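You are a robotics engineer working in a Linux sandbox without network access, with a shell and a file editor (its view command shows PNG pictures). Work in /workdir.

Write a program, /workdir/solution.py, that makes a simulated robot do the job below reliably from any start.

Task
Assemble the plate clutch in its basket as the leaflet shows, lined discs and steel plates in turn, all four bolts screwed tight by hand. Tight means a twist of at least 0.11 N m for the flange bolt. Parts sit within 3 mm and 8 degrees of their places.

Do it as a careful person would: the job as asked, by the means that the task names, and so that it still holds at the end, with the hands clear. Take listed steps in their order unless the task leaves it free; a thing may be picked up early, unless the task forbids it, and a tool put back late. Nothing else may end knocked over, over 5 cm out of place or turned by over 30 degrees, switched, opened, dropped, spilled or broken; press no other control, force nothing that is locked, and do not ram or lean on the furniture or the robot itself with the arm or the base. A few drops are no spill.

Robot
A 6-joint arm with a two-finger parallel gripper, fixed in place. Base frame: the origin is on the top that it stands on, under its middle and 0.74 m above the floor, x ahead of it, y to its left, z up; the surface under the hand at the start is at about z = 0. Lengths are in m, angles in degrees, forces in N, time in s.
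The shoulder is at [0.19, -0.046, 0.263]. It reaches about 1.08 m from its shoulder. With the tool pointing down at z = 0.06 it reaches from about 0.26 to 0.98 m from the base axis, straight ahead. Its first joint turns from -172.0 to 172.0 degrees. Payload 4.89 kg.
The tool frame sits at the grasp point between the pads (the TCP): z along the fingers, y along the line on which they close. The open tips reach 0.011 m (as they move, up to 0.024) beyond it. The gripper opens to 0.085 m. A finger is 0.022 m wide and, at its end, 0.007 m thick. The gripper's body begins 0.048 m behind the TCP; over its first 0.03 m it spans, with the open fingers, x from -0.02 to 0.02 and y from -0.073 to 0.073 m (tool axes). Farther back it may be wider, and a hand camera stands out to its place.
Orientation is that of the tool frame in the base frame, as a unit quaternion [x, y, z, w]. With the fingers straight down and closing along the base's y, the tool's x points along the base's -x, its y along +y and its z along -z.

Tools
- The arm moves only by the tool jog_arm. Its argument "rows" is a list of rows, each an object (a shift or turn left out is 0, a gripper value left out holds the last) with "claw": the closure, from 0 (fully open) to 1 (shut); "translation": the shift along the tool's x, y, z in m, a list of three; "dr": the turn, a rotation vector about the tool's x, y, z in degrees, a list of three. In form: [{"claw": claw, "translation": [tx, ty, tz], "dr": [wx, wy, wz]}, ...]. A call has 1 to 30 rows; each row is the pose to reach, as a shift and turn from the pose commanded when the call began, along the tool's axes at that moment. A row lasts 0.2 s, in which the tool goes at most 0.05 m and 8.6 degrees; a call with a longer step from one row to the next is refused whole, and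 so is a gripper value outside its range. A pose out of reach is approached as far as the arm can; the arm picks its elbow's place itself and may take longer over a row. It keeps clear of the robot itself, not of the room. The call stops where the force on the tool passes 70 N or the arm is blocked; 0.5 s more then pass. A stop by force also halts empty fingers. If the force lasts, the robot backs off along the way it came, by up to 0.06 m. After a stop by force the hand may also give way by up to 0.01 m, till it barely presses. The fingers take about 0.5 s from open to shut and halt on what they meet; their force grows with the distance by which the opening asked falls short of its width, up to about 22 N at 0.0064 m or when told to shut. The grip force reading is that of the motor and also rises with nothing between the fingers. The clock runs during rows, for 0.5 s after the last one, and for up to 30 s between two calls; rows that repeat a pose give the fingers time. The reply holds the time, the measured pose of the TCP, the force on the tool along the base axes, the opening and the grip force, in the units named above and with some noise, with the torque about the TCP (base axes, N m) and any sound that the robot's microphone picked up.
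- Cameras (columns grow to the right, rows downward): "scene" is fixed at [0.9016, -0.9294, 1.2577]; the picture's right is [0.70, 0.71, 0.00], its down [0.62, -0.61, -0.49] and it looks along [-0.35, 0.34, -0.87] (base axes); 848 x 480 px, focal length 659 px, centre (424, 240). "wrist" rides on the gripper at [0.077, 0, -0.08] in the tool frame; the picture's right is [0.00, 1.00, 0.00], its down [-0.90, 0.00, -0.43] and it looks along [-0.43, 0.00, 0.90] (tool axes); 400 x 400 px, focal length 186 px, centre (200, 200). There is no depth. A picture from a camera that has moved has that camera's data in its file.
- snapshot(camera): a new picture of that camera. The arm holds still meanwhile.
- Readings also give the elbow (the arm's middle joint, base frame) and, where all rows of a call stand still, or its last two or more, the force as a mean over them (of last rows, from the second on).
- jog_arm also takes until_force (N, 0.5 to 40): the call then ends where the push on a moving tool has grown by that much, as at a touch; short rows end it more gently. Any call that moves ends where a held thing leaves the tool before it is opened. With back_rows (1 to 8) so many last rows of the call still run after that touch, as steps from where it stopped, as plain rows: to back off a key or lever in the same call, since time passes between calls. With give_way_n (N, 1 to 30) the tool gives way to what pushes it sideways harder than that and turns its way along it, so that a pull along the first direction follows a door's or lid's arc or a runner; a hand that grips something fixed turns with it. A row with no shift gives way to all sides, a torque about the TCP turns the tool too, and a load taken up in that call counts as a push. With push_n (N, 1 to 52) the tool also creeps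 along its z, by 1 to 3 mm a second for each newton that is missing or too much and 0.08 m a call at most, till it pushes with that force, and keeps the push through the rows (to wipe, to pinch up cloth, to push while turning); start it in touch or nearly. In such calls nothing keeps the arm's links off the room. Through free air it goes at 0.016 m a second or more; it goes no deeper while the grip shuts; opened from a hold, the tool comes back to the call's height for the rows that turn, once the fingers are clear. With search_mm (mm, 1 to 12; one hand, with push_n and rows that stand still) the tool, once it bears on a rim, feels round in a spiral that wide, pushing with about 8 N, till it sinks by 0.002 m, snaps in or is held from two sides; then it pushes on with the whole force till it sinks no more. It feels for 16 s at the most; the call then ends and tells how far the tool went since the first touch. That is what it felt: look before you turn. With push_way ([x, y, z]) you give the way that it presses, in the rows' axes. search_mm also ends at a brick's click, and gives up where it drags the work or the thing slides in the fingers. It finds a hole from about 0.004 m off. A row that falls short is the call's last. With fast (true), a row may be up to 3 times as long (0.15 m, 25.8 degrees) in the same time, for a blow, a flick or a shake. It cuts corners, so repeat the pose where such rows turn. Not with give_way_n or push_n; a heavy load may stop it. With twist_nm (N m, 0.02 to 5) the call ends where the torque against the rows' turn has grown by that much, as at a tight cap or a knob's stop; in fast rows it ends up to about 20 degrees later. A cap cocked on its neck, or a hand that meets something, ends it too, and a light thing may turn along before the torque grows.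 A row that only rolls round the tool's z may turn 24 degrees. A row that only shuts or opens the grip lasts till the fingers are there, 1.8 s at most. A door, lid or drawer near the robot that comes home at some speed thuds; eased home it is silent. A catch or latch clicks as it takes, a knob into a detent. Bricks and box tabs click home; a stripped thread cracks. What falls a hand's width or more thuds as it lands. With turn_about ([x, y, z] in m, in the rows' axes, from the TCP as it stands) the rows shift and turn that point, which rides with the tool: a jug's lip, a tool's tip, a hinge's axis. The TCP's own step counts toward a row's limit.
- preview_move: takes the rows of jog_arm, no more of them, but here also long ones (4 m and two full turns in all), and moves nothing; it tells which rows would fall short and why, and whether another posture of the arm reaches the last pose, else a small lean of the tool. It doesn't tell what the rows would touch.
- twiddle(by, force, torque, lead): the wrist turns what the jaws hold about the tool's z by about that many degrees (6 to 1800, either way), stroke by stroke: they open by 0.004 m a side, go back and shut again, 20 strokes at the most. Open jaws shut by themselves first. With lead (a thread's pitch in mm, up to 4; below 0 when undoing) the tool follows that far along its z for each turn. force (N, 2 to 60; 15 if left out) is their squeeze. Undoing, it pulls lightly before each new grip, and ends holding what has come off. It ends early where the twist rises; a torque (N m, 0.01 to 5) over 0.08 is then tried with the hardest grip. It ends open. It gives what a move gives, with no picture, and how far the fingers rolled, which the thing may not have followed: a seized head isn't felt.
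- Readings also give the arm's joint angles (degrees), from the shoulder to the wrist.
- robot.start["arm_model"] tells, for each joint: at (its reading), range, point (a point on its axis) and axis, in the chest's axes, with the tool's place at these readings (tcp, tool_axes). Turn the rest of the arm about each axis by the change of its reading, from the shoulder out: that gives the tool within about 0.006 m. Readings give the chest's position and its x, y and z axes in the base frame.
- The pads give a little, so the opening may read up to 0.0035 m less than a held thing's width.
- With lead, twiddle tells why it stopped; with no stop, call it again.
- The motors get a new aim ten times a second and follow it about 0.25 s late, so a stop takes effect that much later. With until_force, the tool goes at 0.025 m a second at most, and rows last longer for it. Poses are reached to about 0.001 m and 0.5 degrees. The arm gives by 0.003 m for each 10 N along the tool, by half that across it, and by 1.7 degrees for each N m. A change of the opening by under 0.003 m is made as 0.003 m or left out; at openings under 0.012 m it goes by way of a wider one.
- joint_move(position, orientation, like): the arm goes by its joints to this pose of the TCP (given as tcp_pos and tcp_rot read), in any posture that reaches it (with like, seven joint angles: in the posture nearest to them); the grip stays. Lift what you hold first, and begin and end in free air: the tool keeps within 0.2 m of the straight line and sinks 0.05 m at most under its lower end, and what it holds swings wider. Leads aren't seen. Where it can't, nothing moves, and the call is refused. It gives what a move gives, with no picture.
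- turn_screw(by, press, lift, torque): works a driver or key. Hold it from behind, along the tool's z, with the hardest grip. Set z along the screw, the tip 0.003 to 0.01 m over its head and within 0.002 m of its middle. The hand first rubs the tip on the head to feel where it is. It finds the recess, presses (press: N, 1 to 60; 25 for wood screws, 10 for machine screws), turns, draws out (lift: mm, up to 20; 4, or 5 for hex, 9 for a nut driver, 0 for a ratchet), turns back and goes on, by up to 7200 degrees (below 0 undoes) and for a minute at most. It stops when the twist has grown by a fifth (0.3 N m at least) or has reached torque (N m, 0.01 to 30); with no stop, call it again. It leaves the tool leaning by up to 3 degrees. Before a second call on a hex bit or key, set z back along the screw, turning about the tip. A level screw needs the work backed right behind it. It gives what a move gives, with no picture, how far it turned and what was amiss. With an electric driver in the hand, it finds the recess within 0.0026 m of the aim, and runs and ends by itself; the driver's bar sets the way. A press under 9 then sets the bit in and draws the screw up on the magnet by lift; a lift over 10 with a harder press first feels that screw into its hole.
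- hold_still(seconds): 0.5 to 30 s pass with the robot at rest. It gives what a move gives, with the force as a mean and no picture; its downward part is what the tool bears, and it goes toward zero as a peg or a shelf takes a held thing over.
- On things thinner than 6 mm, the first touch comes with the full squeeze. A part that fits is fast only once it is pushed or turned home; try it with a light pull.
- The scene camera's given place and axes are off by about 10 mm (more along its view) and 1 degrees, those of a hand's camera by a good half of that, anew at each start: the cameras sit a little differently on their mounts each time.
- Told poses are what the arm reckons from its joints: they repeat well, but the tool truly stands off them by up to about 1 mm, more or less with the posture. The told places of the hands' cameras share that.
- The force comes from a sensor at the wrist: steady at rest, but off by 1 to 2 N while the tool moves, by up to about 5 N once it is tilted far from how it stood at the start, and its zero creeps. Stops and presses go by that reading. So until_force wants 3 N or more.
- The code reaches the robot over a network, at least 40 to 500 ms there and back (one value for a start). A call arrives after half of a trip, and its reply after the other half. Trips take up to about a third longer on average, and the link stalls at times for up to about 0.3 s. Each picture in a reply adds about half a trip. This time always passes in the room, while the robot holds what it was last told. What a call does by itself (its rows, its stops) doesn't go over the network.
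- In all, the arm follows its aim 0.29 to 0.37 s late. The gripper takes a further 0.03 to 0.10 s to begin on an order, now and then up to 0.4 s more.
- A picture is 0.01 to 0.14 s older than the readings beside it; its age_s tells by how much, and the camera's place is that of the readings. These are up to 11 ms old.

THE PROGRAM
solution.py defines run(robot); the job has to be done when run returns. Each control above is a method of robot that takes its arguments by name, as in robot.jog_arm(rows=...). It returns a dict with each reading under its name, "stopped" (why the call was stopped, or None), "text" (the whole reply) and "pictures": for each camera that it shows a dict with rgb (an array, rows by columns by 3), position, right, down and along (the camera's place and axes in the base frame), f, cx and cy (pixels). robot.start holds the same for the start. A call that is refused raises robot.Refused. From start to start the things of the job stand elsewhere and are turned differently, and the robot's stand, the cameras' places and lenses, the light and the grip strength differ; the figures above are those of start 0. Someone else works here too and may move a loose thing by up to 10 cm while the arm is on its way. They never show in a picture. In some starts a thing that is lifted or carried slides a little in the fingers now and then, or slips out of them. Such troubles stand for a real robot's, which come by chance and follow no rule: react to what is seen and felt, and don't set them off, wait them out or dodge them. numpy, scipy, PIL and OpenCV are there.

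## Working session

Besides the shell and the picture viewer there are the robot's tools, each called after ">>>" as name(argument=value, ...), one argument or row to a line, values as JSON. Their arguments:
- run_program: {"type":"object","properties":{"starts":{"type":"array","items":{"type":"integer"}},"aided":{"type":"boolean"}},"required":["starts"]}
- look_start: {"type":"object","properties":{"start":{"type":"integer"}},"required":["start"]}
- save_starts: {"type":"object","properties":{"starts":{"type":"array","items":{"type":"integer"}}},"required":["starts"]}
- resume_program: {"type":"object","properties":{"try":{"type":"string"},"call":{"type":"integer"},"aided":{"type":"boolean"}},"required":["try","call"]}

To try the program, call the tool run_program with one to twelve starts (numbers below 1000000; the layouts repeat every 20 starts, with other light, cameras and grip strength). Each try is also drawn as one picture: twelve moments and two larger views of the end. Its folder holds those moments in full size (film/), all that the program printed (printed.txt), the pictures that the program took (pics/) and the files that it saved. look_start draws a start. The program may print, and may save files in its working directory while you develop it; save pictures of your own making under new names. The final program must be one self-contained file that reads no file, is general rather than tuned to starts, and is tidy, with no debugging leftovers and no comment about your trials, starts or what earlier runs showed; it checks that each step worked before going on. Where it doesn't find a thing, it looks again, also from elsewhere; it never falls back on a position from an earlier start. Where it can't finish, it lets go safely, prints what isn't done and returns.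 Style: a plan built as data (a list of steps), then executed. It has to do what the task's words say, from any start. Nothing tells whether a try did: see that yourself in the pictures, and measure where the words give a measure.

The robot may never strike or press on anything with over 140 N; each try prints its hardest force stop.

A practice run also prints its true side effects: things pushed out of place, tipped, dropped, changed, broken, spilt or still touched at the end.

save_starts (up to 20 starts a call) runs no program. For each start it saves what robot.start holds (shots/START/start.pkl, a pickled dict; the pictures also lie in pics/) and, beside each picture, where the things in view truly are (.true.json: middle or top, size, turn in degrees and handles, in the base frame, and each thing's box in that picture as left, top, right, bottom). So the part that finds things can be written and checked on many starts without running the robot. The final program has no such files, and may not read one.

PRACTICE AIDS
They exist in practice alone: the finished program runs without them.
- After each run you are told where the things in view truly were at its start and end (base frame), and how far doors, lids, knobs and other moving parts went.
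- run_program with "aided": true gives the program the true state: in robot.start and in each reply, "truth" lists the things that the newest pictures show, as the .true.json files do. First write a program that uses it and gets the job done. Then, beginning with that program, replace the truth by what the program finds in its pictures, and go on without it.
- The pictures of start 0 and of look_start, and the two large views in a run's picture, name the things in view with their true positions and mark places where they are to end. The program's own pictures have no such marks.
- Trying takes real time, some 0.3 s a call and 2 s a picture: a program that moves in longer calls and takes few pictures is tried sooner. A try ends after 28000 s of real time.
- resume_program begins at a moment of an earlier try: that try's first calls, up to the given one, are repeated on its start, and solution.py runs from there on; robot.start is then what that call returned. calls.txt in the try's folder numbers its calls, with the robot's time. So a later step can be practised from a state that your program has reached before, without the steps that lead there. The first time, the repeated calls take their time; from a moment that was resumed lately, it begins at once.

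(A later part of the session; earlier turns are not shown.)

View /workdir/dev/m244.png

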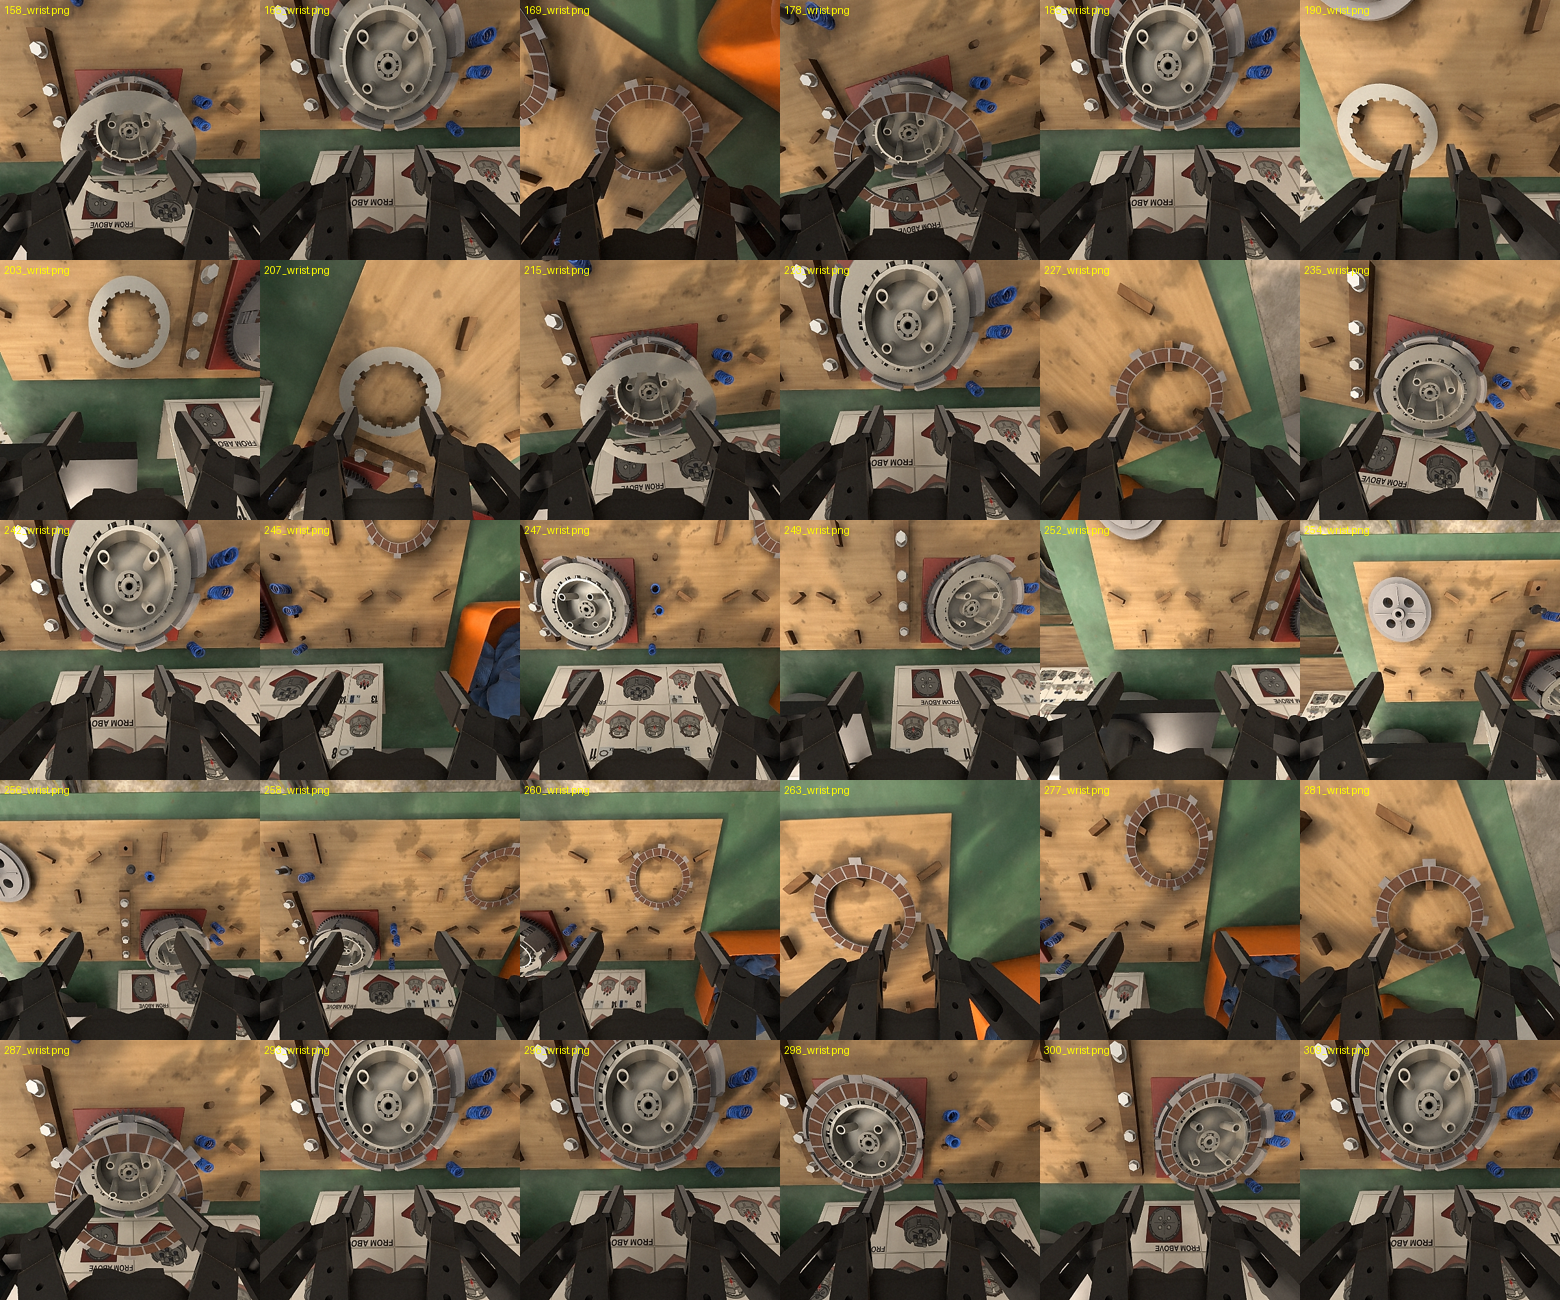

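View /workdir/dev/m255.png

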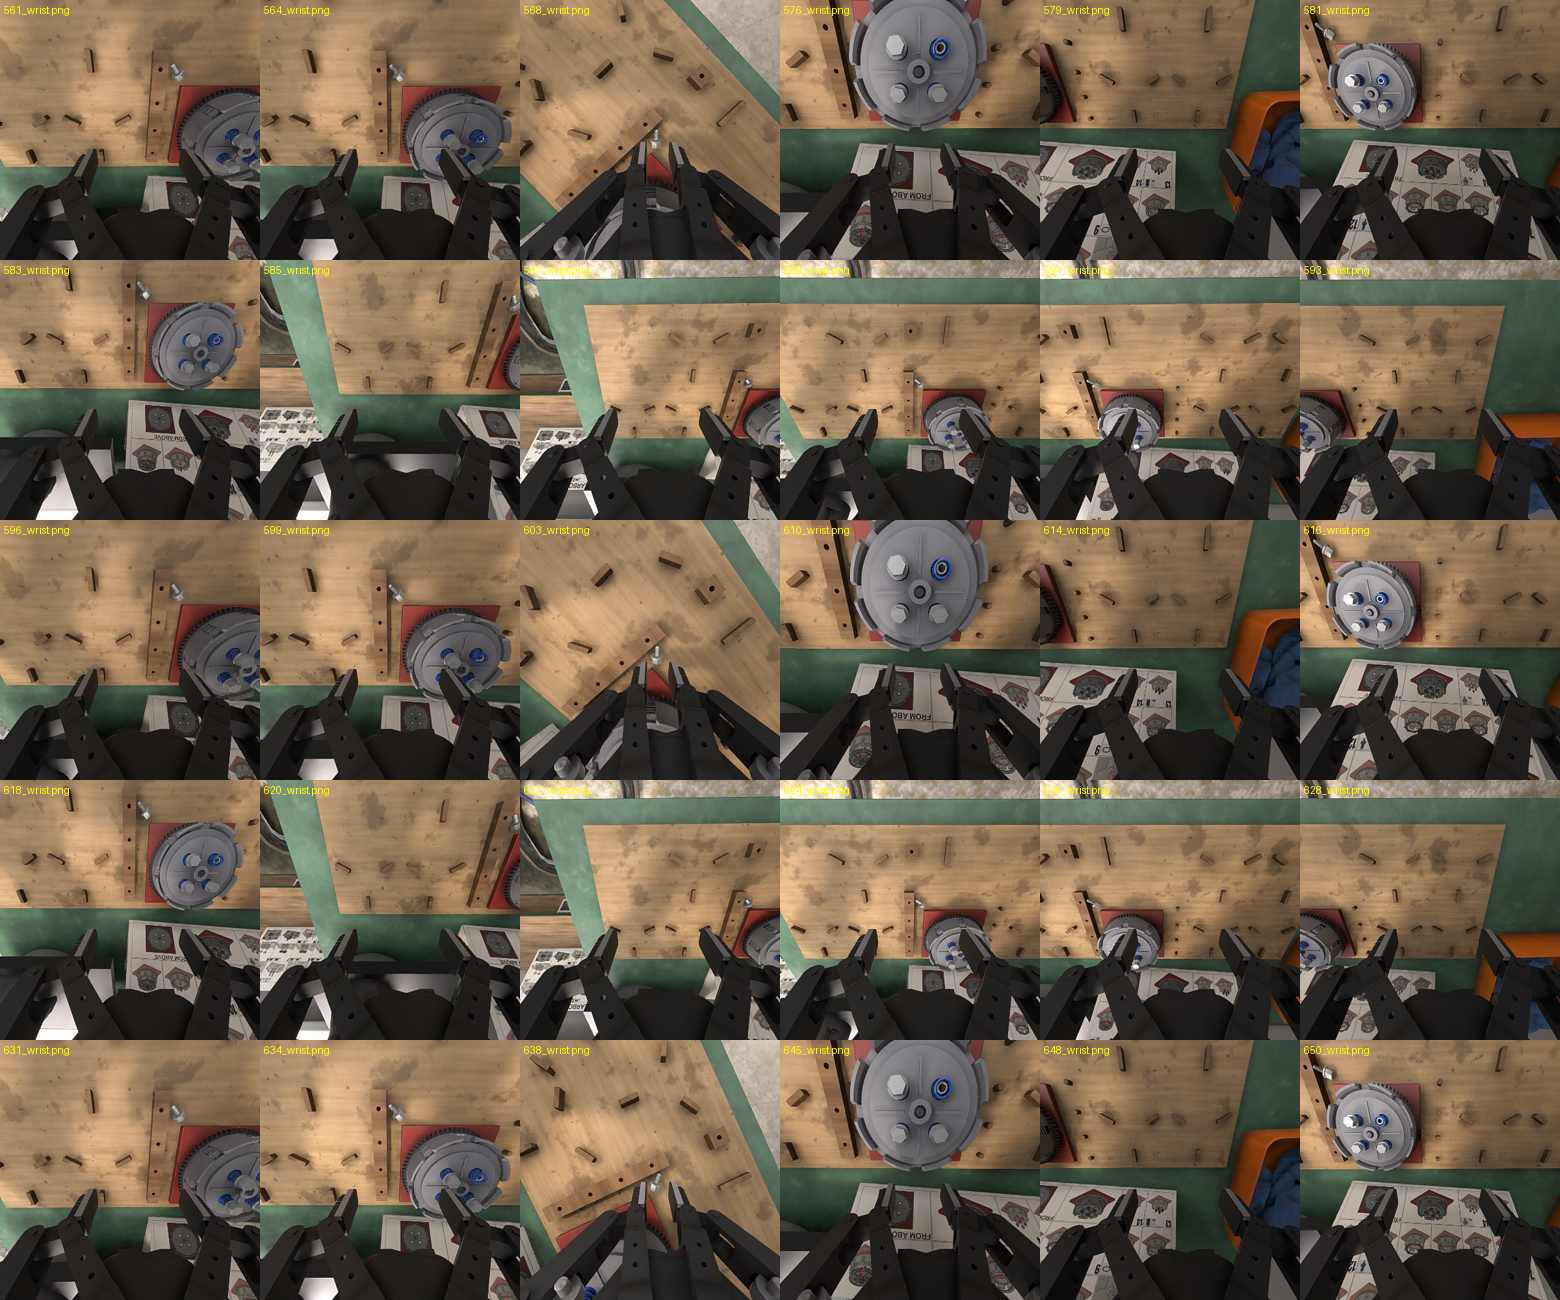

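```bash
cd /workdir && cat dev/lib.py; cat runs/059_start244/pics/223_wrist.json; grep -n "class Eyes" -A75 src/d_arm.py; grep -n "class View" -A45 src/c_see.py; grep -n "^def scan" -A75 src/c_see.py
```

```text
import sys,glob,pickle,json,os
sys.path.insert(0,'/workdir/dev')
from mont import mont
for _f in sorted(glob.glob('/workdir/src/[a-y]_*.py')): exec(compile(open(_f).read(),_f,'exec'))
def L(f): return pickle.load(open(f,'rb'))
def V(f,mount=(0,)*6,white=(1,1,1)):
    c=L(f) if isinstance(f,str) else f
    hand=(Frame(np.array(c['tcp_pos']),Rot.from_quat(c['tcp_rot'])),c['width']) if c.get('tcp_pos') is not None and c['rgb'].shape[1]==400 else None
    return View(c,hand,mount,white)
def draw(v,items,scale=3,crop=None,mask=False):
    im=cv2.resize(np.asarray(v.picture['rgb'])[:,:,::-1].copy(),None,fx=scale,fy=scale,interpolation=cv2.INTER_CUBIC)
    if mask:
        m=cv2.resize(v.clear,None,fx=scale,fy=scale); cs,_=cv2.findContours((m>0.5).astype(np.uint8),cv2.RETR_LIST,1); cv2.drawContours(im,cs,-1,(0,255,255),1)
    allp=[]
    for part,pose in items:
        px=v.project(placed(part.edges[:,:3] if isinstance(part,Flat) else part.rims.reshape(-1,3),np.array(pose,float))); allp.append(px)
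        for p in px:
            if abs(p).max()<2000: cv2.circle(im,tuple(np.rint(((p+0.5)*scale-0.5)*16).astype(int)),14,(0,0,255),-1,cv2.LINE_AA,4)
    if crop:
        c=(np.vstack(allp).min(0)+np.vstack(allp).max(0))/2*scale; im=cv2.getRectSubPix(im,(crop,crop),(float(round(c[0]))-.5,float(round(c[1]))-.5))
    return im
def truth(s): return json.load(open(f'/workdir/shots/{s%20}/pics/000_scene.true.json'))['things']
np.set_printoptions(suppress=True,linewidth=200,precision=4)
RUNS=sorted(glob.glob('/workdir/runs/02[01]_start1??'))
def RV(d,n,I=None):
    I=I or L(d+'/info.pkl'); return V(d+f'/p{n:03d}.pkl',I['mount'],I['white'])
def survey_views(d):
    I=L(d+'/info.pkl'); ns=[int(f[-7:-4]) for f in sorted(glob.glob(d+'/p[0-9]*.pkl'))]
    return I,[RV(d,n,I) for n in ns if I['n0']<n<=I['n1']]
class FakeRobot:
    def __init__(s,b):
        f=Frame.tool([b[0],b[1],0.165],0); j1=bearing(f.place-COLUMN)-np.degrees(np.arcsin(0.133/apart(f.place,COLUMN)))
        s.start=dict(tcp_pos=f.place,tcp_rot=f.axes.as_quat(),width=0.05); s.start['joint angles']=[0]*6+[wrap(j1+180)]
    def preview_move(s,rows): return dict(text='')
PARTS=[WASHER, CENTRE, DISC, PLATE, COVER, PUSH_PIECE, SPRING, BOLT]
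def job_of(f):
    d=L(f); j=Job(FakeRobot(d['basket'])); b=j.bench=Bench(d['basket']); j.eyes.mount,j.eyes.white=d['mount'],d['white']
    b.top,b.walls=d['top'],np.array([np.append(w,-1.0)[:8] for w in d['walls']]); b.things=[Thing(PARTS[k],p,s) for k,p,s in d['things']]; j.centre=d['centre']
    if 'ledges' in d: b.ledges,b.fittings,b.loose=d['ledges'],d['fittings'],dict(zip(PARTS,d['loose']))
    return j
def views(d,lo,hi):
    S=L(f'runs/{d}/state01.pkl'); return [V(f,S['mount'],S['white']) for f in sorted(glob.glob(f'runs/{d}/p[0-9]*.pkl')) if lo<=int(f[-7:-4])<=hi]
def show(v,p,sc=3,n=330): return draw(v,[(Flat('x',((0.0001,0.0),)),np.array([*p[:3],0,0,0]))],sc,n)
def P(p): return None if p is None else (np.array(p)*[1e3,1e3,1e3,1,1,1][:len(p)]).round(1).tolist()
{"position": [0.3455, -0.4142, 0.2038], "right": [-0.0058, -1.0, 0.0036], "down": [-0.9015, 0.0068, 0.4327], "along": [-0.4327, -0.0008, -0.9015], "f": 186.5, "cx": 200.0, "cy": 200.0, "age_s": 0.03}188:class Eyes:
189-    """The hand camera."""
190-
191-    def __init__(self, arm):
192-        self.arm, self.mount, self.white = arm, np.zeros(6), np.ones(3)
193-
194-    def snap(self):
195-        picture = self.arm.robot.snapshot(camera='wrist')['pictures']['wrist']
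196-        return View(picture, (self.arm.tool, self.arm.width), self.mount, self.white)
197-
198-    def look(self, frame, width=None):
199-        """A picture from this frame of the tool, which has to be clear of everything on the bench."""
200-        self.arm.travel(frame, width, min(CRUISE, max(frame.place[Z], 0.14)))
201-        return self.snap()
202-
203-    def look_down(self, point, height, side=0.0, width=None):
204-        """A picture with the camera as nearly over the point as the arm can get, and the TCP at this height."""
205-        out = (point[:3] - CAMERA_OFFSET * heading(side) - COLUMN) * [1, 1, 0]
206-        place = COLUMN + unit(out) * np.clip(np.linalg.norm(out), 0.265, 0.86) + height * UP
207-        return self.look(Frame.tool(place, side), width)
208-
209-    def find_basket(self):
210-        """Finds the board from afar, then calibrates the camera's mount and colours on the empty basket."""
211-        arm = self.arm
212-        arm.move(arm.aim.at_height(max(arm.aim.place[Z], 0.36)), width=OPEN)
213-        basket, sureness = find_board(View(arm.robot.start['pictures']['scene']))
214-        for angle in (0, -45, 45, -90, 90):
215-            if sureness > 0.25:
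216-                break
217-            wrist = self.look(Frame.tool(0.45 * heading(angle) + 0.42 * UP, angle + 90.0))
218-            scene = View(arm.robot.snapshot(camera='scene')['pictures']['scene'])
219-            basket, sureness = max(find_board(wrist), find_board(scene), key=lambda found: found[1])
220-        else:
221-            raise Trouble('the board with the basket is not to be seen')
222-        ahead = basket[YAW]
223-        arm.move(*arm.route(Frame.tool(placed([0.03, 0, 0.33], basket), ahead + 180.0), 0.33))
224-        views = [self.look(Frame.tool(placed([0.03, 0, 0.21], basket), ahead + 180.0))]
225-        basket = scan(BASKET, basket, views, 0.06, 0.002, heights=np.arange(-0.012, 0.013, 0.006))[0]
226-        basket[Z] = 0.0
227-        for side, back, height in ((180, 0.0, 0.115), (90, 0.0, 0.115), (0, 0.0, 0.115), (0, 0.04, 0.14)):
228-            frame = Frame.tool(basket[:3] - back * heading(ahead + side) + height * UP, ahead + side)
229-            arm.move(*arm.route(frame, 0.115), settle=1)
230-            views.append(self.snap())
231-        self.mount, basket = calibrate(views, basket)
232-        if score(BASKET, basket, views)[0] < 0.5:
233-            raise Trouble('the basket does not look as it should')
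234-        floor = placed(np.vstack([arc(radius, 0.045)[:, :3] for radius in (0.022, 0.028, 0.033)]), basket)
235-        grey = np.median(np.vstack([sample(view.rgb, view.project(floor)) for view in views[1:]]), axis=0)
236-        self.white = grey / grey.mean()
237-        return basket
238-
239-
25:class View:
26-    """A picture and its camera. `mount` corrects the camera's told place and turn, `white` its colour cast."""
27-
28-    def __init__(self, picture, hand=None, mount=(0.0,) * 6, white=(1.0, 1.0, 1.0)):
29-        self.picture, self.hand = picture, hand
30-        self.rgb = np.asarray(picture['rgb'], np.float32) / np.asarray(white, np.float32)
31-        self.remount(mount)
32-
33-    def remount(self, mount):
34-        told = Rot.from_matrix(np.column_stack([self.picture[key] for key in ('right', 'down', 'along')]))
35-        self.position = np.asarray(self.picture['position']) + told.apply(np.array(mount[:3]))
36-        self.axes = (told * Rot.from_rotvec(np.array(mount[3:]))).as_matrix()
37-
38-    def project(self, points):
39-        seen = (points - self.position) @ self.axes
40-        centre = np.array([self.picture['cx'], self.picture['cy']]) - 0.5
41-        return seen[..., :2] / np.maximum(seen[..., 2:], 0.005) * self.picture['f'] + centre
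42-
43-    def ground(self, pixels, z):
44-        """The points at height z that these pixels show."""
45-        flat = (np.asarray(pixels, float) + 0.5 - [self.picture['cx'], self.picture['cy']]) / self.picture['f']
46-        rays = np.concatenate([flat, np.ones_like(flat[..., :1])], axis=-1) @ self.axes.T
47-        return self.position + rays * (z - self.position[Z]) / rays[..., 2:]
48-
49-    def trace(self, edges, pose):
50-        """The pixels of a part's edge points and the unit normals there."""
51-        pixels = self.project(placed(edges[:, :3], pose))
52-        way = self.project(placed(edges[:, :3] + 1e-4 * edges[:, 3:], pose)) - pixels
53-        return pixels, way[:, ::-1] * [1, -1] / (np.linalg.norm(way, axis=1, keepdims=True) + 1e-12)
54-
55-    @cached_property
56-    def clear(self):
57-        """1 where the picture shows the room, 0 on the gripper and the border."""
58-        mask = np.pad(np.ones(np.subtract(self.rgb.shape[:2], 6), np.float32), 3)
59-        if self.hand is not None:
60-            tool, width = self.hand
61-            for hull in gripper_hulls(width):
62-                corners = np.rint(self.project(tool.apply(hull))).astype(np.int32)
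63-                cv2.fillConvexPoly(mask, cv2.convexHull(corners), 0.0)
64-        return cv2.erode(mask, np.ones((3, 3), np.uint8))
65-
66-    @cached_property
67-    def tones(self):
68-        """Brightness and two colour differences on a logarithmic scale, so that shade matters little."""
69-        red, green, blue = np.moveaxis(np.log(cv2.GaussianBlur(self.rgb, (0, 0), 0.6) + 20), -1, 0)
70-        return np.dstack([(red + green + blue) / 3, red - blue, green - (red + blue) / 2])
183:def scan(part, pose, views, span, step, yaws=(0.0,), heights=(0.0,)):
184-    """The best pose on a grid round the given one, and its score."""
185-    ticks = np.arange(-span, span + step / 2, step)
186-    shifts = box(ticks, ticks, heights)
187-    best = (-np.inf, pose)
188-    for yaw in yaws:
189-        turned = pose + [0, 0, 0, yaw, 0, 0]
190-        scores = score(part, turned, views, shifts)
191-        if scores.max() > best[0]:
192-            best = (scores.max(), turned + [*shifts[scores.argmax()], 0, 0, 0])
193-    return best[1], float(best[0])
194-
195-
196-def slanted(place, most, step=10):
197-    """Poses at this place with all slants up to a most."""
198-    slants = np.arange(-most, most + 1, step)
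199-    return [np.array([*place[:3], 0, *slant]) for slant in product(slants, slants)]
200-
201-
202-def fit_slanted(part, guesses, views, span, heights):
203-    """The best pose of a flat part round any of the guesses: its circles are fitted first, then its turn."""
204-    def merit(guess):
205-        return score(part, guess, views)[0]
206-
207-    def refined(guess):
208-        frame = Frame.of(fit(part.outline, guess, views, (X, Y, Z, PITCH, ROLL), (4.0, 3.0, 1.5)))
209-        turns = [(frame * Frame.of([0, 0, 0, turn, 0, 0])).pose for turn in part.turns(part.period / 2, 1.5)]
210-        return fit(part, max(turns, key=merit), views, (X, Y, Z, PITCH, ROLL) + part.turning, (2.0, 1.5))
211-
212-    def ranked(poses, span, heights):
213-        return sorted((scan(part.outline, pose, views, span, 0.002, heights=heights) for pose in poses),
214-                      key=lambda found: -found[1])
215-
216-    rough = ranked(guesses, span, heights)
217-    closer = [ranked(guess + slanted(np.zeros(3), 6, 3), 0.004, np.arange(-0.006, 0.0061, 0.002))[0]
218-              for guess, _ in rough[:max(3, len(rough) // 10)]]
219-    return max((refined(guess) for guess, _ in sorted(closer, key=lambda found: -found[1])[:4]), key=merit)
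220-
221-
222-def plainer(part, level, tilted, views, margin=0.04):
223-    """The level pose, unless the tilted one explains the views clearly better."""
224-    return tilted if score(part, tilted, views) > score(part, level, views) + margin else level
225-
226-
227-class Patch:
228-    """The pixels of one view round a small part, to be compared with its silhouette."""
229-
230-    def __init__(self, view, point, colour, hidden):
231-        self.view = view
232-        self.scale = view.picture['f'] / ((point[:3] - view.position) @ view.axes[:, 2])
233-        spread = view.project(point[:3] + box(*[(-0.021, 0.021)] * 3))
234-        (left, top), (right, bottom) = np.clip([spread.min(axis=0), spread.max(axis=0)], 0, 399).astype(int)
235-        stride = max(1, round(0.0011 * self.scale))
236-        rows, columns = (grid.ravel() for grid in np.mgrid[top:bottom + 1:stride, left:right + 1:stride])
237-        self.pixels = np.column_stack([columns, rows]).astype(np.float32)
238-        self.colour = view.colours[colour][rows, columns]
239-        self.known = (view.clear * (1 - hidden))[rows, columns]
240-        self.tone, self.bare = view.tones[rows, columns, 0], view.colours['bare'][rows, columns]
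241-
242-    def shade(self):
243-        """How much lighter the coloured pixels are than the bare ones, on a logarithmic scale."""
244-        inner, outer = self.colour * self.known > 0.7, self.bare * self.known > 0.7
245-        return np.median(self.tone[inner]) - np.median(self.tone[outer]) if inner.any() and outer.any() else 0.0
246-
247-    def outside(self, part, pose, floor):
248-        """How many pixels each pixel lies outside the silhouette of what stands over the floor."""
249-        rims = placed(part.rims, pose)
250-        rims[..., Z] = np.maximum(rims[..., Z], floor)
251-        corners = self.view.project(rims).astype(np.float32)
252-        angles = np.radians(bearing(corners[-1, -1] - corners[0, 15]) + np.arange(0, 360, 22.5))
253-        ways = np.array([np.cos(angles), np.sin(angles)], np.float32)
254-        along = ways.T @ self.pixels.T
255-        return np.min([(along - limit[:, None]).max(axis=0) for limit in (corners @ ways).max(axis=1)], axis=0)
256-
257-    def misfit(self, part, pose, floor):
258-        drawn = 0.5 - 0.5 * np.tanh(self.outside(part, pose, floor) / 1.2)
```

```bash
cd /workdir && cat src/f_grasp.py; grep -n "def find_astray" -A50 src/e_bench.py; grep -n "def confirm" -A22 src/e_bench.py; grep -n "^PLATE\|^BOLT\|^DISC" -A5 src/b_parts.py
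```

```text
# ---------------------------------------------------------------- ways to take a part

@dataclass(frozen=True)
class Hold:
    """The openings of the fingers in taking a part."""
    before: float
    stages: tuple           # asked in turn, so that the fingers close gently
    held: tuple             # the least and the most that is then read
    after: float            # lets it go
    spread: float = None    # asked last, with the fingertips kept at one height
    brushing: bool = False  # the fingers feel for the floor before they close
    room: float = 0.0003    # the least that the hand needs round it

    @property
    def width(self):
        return min(OPEN, round(sum(self.held) / 2, 4))


@dataclass(frozen=True, eq=False)
class Option:
    """A frame of the tool that would do, and how awkward it is."""
    frame: Frame
    awkward: float
    hold: Hold = None
    pose: np.ndarray = None     # where the part is then


# The rings are taken from inside by opening the fingers, whose reading then hardly tells whether they hold one.
HOLDS = {WASHER: Hold(0.047, (0.03,), (0.034, 0.041), 0.048),
         CENTRE: Hold(0.038, (0.03, 0.0), (0.024, 0.031), 0.036),
         DISC: Hold(0.066, (0.085,), (0.083, 0.09), 0.074),
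         PLATE: Hold(0.06, (0.066,), (0.075, 0.083), 0.064, 0.078),
         COVER: Hold(0.036, (0.024, 0.0), (0.019, 0.025), 0.032),
         PUSH_PIECE: Hold(0.02, (0.012, 0.008, 0.0), (0.008, 0.0115), 0.018),
         SPRING: Hold(0.026, (0.018, 0.0), (0.0135, 0.018), 0.023),
         BOLT: Hold(0.023, (0.014, 0.0), (0.0118, 0.016), 0.021)}
CORNER_HOLD = Hold(0.045, (0.0405, 0.0365, 0.031), (0.034, 0.041), 0.048, brushing=True, room=0.002)
TCP_OVER_MIDDLE = {CENTRE: 0.012, DISC: 0.0063, PLATE: 0.0128, COVER: 0.03,
                   PUSH_PIECE: 0.0235, SPRING: 0.0234, BOLT: 0.029}
PADS_BEGIN = {PUSH_PIECE: -0.0005, SPRING: -0.003, BOLT: 0.0045}    # along the axis of one that lies
SIDES = np.arange(0.0, 360.0, 15.0)
SKIM = 0.0005               # the fingertips keep this far over the floor


def tips_at(point, side, lean, width):
    """The tool frame that has the middle of its fingertips at the point."""
    frame = Frame.tool(point, side, lean)
    return frame.shifted(-frame.axes.apply([0, 0, fingertip(width)]))


def skimming(frame, width, floor):
    """The frame moved along the fingers till their lowest corner just clears the floor."""
    lowest = frame.apply(box((-0.011, 0.011), (0.0,), (fingertip(width),)))[:, Z].min()
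    way = frame.axes.apply(UP)
    return frame.shifted(way * (floor + SKIM - lowest) / way[Z])


def off_floor(frame, width, floor):
    """The frame, drawn back if the fingertips would meet the floor."""
    return max(frame, skimming(frame, width, floor), key=lambda tool: tool.place[Z])


def washer_grasps(thing, floor):
    """It is pinched across a level diameter. One that lies flat is too thin for the rounded ends of the fingers, but
    the corners of leaning fingers get hold of it."""
    pose, axis, hold, sides = thing.pose, thing.axis, HOLDS[WASHER], range(0, 360, 5)
    if pose[Z] > floor + 0.004:
        for side, lean, shift in product(sides, (0, 12, -12, 24, -24, 36, -36), (0, 0.005, -0.005)):
            frame = tips_at(pose[:3] + shift * heading(side) - 0.007 * UP, side, lean, hold.width)
            slope, skew = np.degrees(np.arcsin([axis @ heading(side), axis @ heading(side + 90)]))
            if -33 < lean - slope < 20 and abs(skew) < 14:
                yield Option(off_floor(frame, hold.width, floor),
                             (abs(lean) + abs(lean - slope)) / 24 + abs(shift) / 0.005 + abs(skew) / 6, hold)
    else:
        for side, lean, shift in product(sides, (-45, -52), (0.002, 0.0005, 0.0035)):
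            frame = Frame.tool([*pose[:2], floor + SKIM] + shift * heading(side), side, lean)
            yield Option(frame.shifted(-frame.axes.apply([-0.011, 0, fingertip(hold.width)])),
                         abs(lean + 45) / 14 + abs(shift - 0.002) / 0.003, CORNER_HOLD)


def fitting_grasps(thing, floor):
    """The grasps from which a part can go straight to its place."""
    part, pose, hold = thing.part, thing.pose, HOLDS[thing.part]
    if part is WASHER:
        yield from washer_grasps(thing, floor)
    elif isinstance(part, Flat):
        for side in SIDES[::6] if part is CENTRE else SIDES:
            yield Option(Frame.of(pose) * Frame.tool(TCP_OVER_MIDDLE[part] * UP, side), 0.0, hold)
    elif thing.upright:
        for side, lean, shift in product(SIDES, (0, 15, -15, 25, -25), (0, 0.005, -0.005)):
            height = TCP_OVER_MIDDLE[part] - fingertip(hold.width) + 0.007 * np.sin(np.radians(abs(lean)))
            yield Option(tips_at(pose[:3] + height * UP + shift * heading(side), side, lean, hold.width),
                         abs(lean) / 15 + abs(shift) / 0.005, hold)
    elif thing.axis[Z] > -0.9:
        for end, twist, lean in product((1, -1) if part is SPRING else (1,), (0, 8, -8), (8, 0)):
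            axis = end * thing.axis
            slope = -np.degrees(np.arcsin(axis[Z]))
            begin = pose[:3] + axis * (PADS_BEGIN[part] + 0.006 * np.sin(np.radians(abs(slope - lean))))
            frame = Frame.tool(begin, bearing(axis) + twist, lean)
            if slope - lean < 13:
                yield Option(skimming(frame.shifted(frame.axes.apply([0.011, 0, 0])), hold.width, floor),
                             abs(twist) / 8 + abs(lean - np.clip(slope + 8, 0, 8)) / 8, hold)


def shifting_grasps(thing, floor):
    """The grasps that only serve to lay a part down at a better spot."""
    part, pose = thing.part, thing.pose
    if part in RINGS:
        hold = Hold(0.034, (0.02, 0.0), (0.011, 0.021), 0.03)
        for angle, turn, lean in product(SIDES, (90, -90), (0, 20, -20, 27, -27)):
            tips = (part.bore + 0.06) / 2 * heading(angle) - 0.006 * UP
            frame = Frame.of(pose) * tips_at(tips, angle + turn, lean, hold.width)
            yield Option(off_floor(frame, hold.width, floor), (abs(lean) + frame.tilt) / 30, hold)
    elif isinstance(part, Turned):
        rims = placed(part.rims, pose) - pose[:3]
        highest = pose[Z] + rims[..., Z].max() - 0.0035 - floor
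        for turn, lean, shift in product(SIDES, (0, 15, -15, 25, -25), (0, 0.006, -0.006)):
            ahead, aside = heading(pose[YAW] + turn), heading(pose[YAW] + turn + 90.0)
            across = rims @ aside
            size = round(float(np.ptp(across)), 3)
            hold = Hold(size + 0.006, (size, 0.0), (0.005, size + 0.003), size + 0.007)
            middle = pose[:3] + (across.max() + across.min()) / 2 * aside
            frame = Frame.tool(middle + shift * ahead, bearing(ahead), lean)
            awkward = abs(lean) / 10 + abs(shift) / 0.006 + abs(wrap(turn, 90.0)) / 15
            for rise in np.arange(0.0, max(0.001, highest - 0.011 * np.sin(np.radians(abs(lean)))), 0.0025):
                yield Option(skimming(frame, hold.width, floor + rise), awkward + rise / 0.003, hold)


def clearance(frame, widths, solids, floor):
    """How near the hand comes to the solids, up to 0.01 m; below 0 if it meets them or the floor."""
    points = frame.apply(np.vstack([hand_points(width) for width in widths]))
    if points[:, Z].min() < floor + 0.0002:
        return -1.0
    solids = solids[(beside(frame.place, solids) < 0.35) & (solids[:, Z] > points[:, Z].min() - 0.01)]
    rooms = [0.01]
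    for layer in np.array_split(points[np.argsort(points[:, Z])], 8):
        middle = layer.mean(axis=0)
        near = ((solids[:, Z] > layer[0, Z] - 0.01)
                & (beside(middle, solids) < np.linalg.norm(layer - middle, axis=1).max() + 0.01))
        if near.any():
            rooms.append(gaps(layer, solids[near]).min())
    return float(min(rooms))


def in_hand(part, pose, tool):
    """A part's frame in the tool's, once the fingers have drawn what they grip to their middle."""
    frame = tool.inv() * Frame.of(pose)
    if isinstance(part, Flat):
        return frame if abs(frame.place[Y]) > 0.01 else frame.shifted([0, -frame.place[Y], 0])
    x, y, z = frame.axes.apply(UP)
    if abs(y) > 0.3:
        return frame
    x, z = (-x, -z) if part is SPRING and x < z else (x, z)
    return Frame(frame.place * [1, 0, 1], Rot.from_euler('y', np.arctan2(x, z)))


264:    def find_astray(self, part, views):
265-        """Looks for a part that lies in or on the basket but is not home."""
266-        floor = self.fill
267-        if isinstance(part, Flat):
268-            heights = np.arange(floor + 0.001, 0.09, 0.004) - part.circles[0][1]
269-            if part is WASHER:
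270-                pose = fit_slanted(part, slanted(self.basket, 36, 18), views, 0.044, heights)
271-                thing = judged(part, self.rested(part, pose, views) if Frame.of(pose).tilt < 8 else pose, views)
272-            else:
273-                thing = judged(part, fit_slanted(part, slanted(self.basket, 30), views, 0.016, heights), views)
274-            if part in WIDE and thing.sureness < PLAIN_TO_SEE:
275-                heights = np.arange(-0.012, 0.013, 0.004) - part.circles[0][1]
276-                perched = judged(part, fit_slanted(part, self.perches(), views, 0.03, heights), views)
277-                if perched.sureness > max(0.48, thing.sureness) and apart(perched.pose, self.basket) > 0.01:
278-                    return self.note(perched)
279-            if thing.sureness > (0.2 if part in RINGS else 0.48) and thing.pose[Z] > floor - 0.003:
280-                self.things.append(thing)
281-        elif part in (SPRING, BOLT):
282-            hidden = {view: np.zeros(view.clear.shape, np.uint8) for view in views}
283-            for view, thing in product(views, [thing for thing in self.home if thing.part is part]):
284-                thing.paint(hidden[view], view, floor)
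285-            self.find_small([part], 'blue' if part is SPRING else 'zinc', hidden, self.in_basket, floor)
286-
287-    def hidden(self, view, colour, without=None):
288-        """1 where the view cannot tell whether a small part of this colour is there."""
289-        mask = view.bulk.copy()
290-        for thing in self.things:
291-            if isinstance(thing.part, Flat):
292-                thing.paint(mask, view)
293-        if colour == 'blue':
294-            mask[cv2.dilate(view.colours['blue'], disc(1)) > 0.3] = 0
295-        for thing in self.things + [Thing(WHOLE_CLUTCH, self.basket)]:
296-            if isinstance(thing.part, Turned) and thing is not without:
297-                thing.paint(mask, view)
298-        return mask
299-
300-    def find_small(self, parts, colour, hidden, within, level):
301-        """Explains the blobs of a colour one by one, those seen from straight above first. `hidden` is by view."""
302-        views, tried = list(hidden), []
303-        while parts:
304-            blobs = [((neck, apart(point, view.position) / view.position[Z]), view, pixel, point)
305-                     for view, neck in product(views, (1, 3) if any(map(self.lacks, parts)) else (1,))
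306-                     for pixel, point in self.blobs(view, colour, hidden[view], level, neck)
307-                     if within(point) and all(apart(point, other) > 0.012 for other in tried)
308-                     and apart(point, view.position) < 0.8 * view.position[Z]]
309-            if not blobs:
310-                break
311-            _, view, pixel, point = min(blobs, key=lambda blob: blob[0])
312-            tried.append(point)
313-            patches = [Patch(other, point, colour, hidden[other]) for other in nearest(views, point)]
314-            thing = self.try_small(parts, view, pixel, patches, level)
334:    def confirm(self, thing, view):
335-        """The pose of a thing, refined in a view from close by; None if it is not there any more."""
336-        part, pose = thing.part, thing.pose
337-        if isinstance(part, Flat):
338-            pose = scan(part, pose, [view], 0.002, 0.001, part.turns(4, 1))[0]
339-            pose = fit(part, pose, [view], (X, Y) + part.turning, (2.0, 1.5))
340-            return pose if score(part, pose, [view])[0] > 0.45 else None
341-        patch, floor = Patch(view, pose, part.colour, self.hidden(view, part.colour, thing)), self.under(thing)
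342-        if patch.in_sight(part, pose, floor) < 0.5:
343-            return pose
344-        pose = fit_silhouette(part, pose, [patch], floor, (X, Y))[0]
345-        if likeness(part, pose, [patch], floor) < 0.5 or apart(pose, thing.pose) > (0.003 if thing.upright else 0.004):
346-            return None
347-        return pose if thing.upright else thing.pose       # the end of one that lies mirrors the board in this view
348-
349-    def try_small(self, parts, view, pixel, patches, level):
350-        """The small part and pose, at about this level, that best explain the blob: as all of it, or its head."""
351-        shade = np.clip(np.mean([patch.shade() for patch in patches]) + 0.03, -0.3, 0.3)
352-        floors = self.floors(view.ground(pixel, level - 0.004)) | self.floors(view.ground(pixel, level + 0.012))
353-        floors.add(min(*floors, level))
354-        guesses = []
355-        for part in parts:
356-            for pitch, floor in product(part.pitches, floors):
140:DISC = Flat('lined disc', ((0.0464, 0.0005),),
141-            (around(24, sides(0.05, 0.056, 0.0011, 0.001, 1)),
142-             around(8, arc(0.06, 0.0005, 8, 37), sides(0.061, 0.066, 0.006, 0.0005),
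143-                    line((0.066, -0.005, 0.0005), (0.066, 0.005, 0.0005), 3))),
144-            45.0, bore=0.0464, radius=0.0665, height=0.003)
145:PLATE = Flat('steel plate', ((0.0597, 0.0003),),
146-             (around(20, arc(0.0455, 0.0, -3, 3), arc(0.0425, 0.0, 6, 12), sides(0.043, 0.045, 0.0033, 0.0, 1)),),
147-             18.0, bore=0.0425, radius=0.06, height=0.002)
148-COVER = Flat('spring cover', ((0.0598, -0.001), (0.0496, 0.0045), (0.0105, 0.014), (0.005, 0.014)),
149-             (around(4, arc(0.0085, 0.0045, at=(POST_CIRCLE, 0)), phase=45.0),
150-              around(4, sides(0.017, 0.044, 0.0013, 0.006, 5))),
--
155:BOLT = Turned('flange bolt', ((-0.013, 0.001, 0.003), (0.001, 0.003, 0.009), (0.003, 0.013, 0.007)),
156-              'grey', 1, (0.0, 106.0, 67.0, 180.0))
157-WHOLE_CLUTCH = Turned('clutch', ((0.03, 0.082, 0.068), (0.082, 0.108, 0.036)), 'grey', 0, ())
158-RINGS = (DISC, PLATE)
159-WIDE = (*RINGS, CENTRE, COVER)
160-KIT = {WASHER: 1, CENTRE: 1, DISC: 4, PLATE: 3, PUSH_PIECE: 1, COVER: 1, SPRING: 4, BOLT: 4}
```

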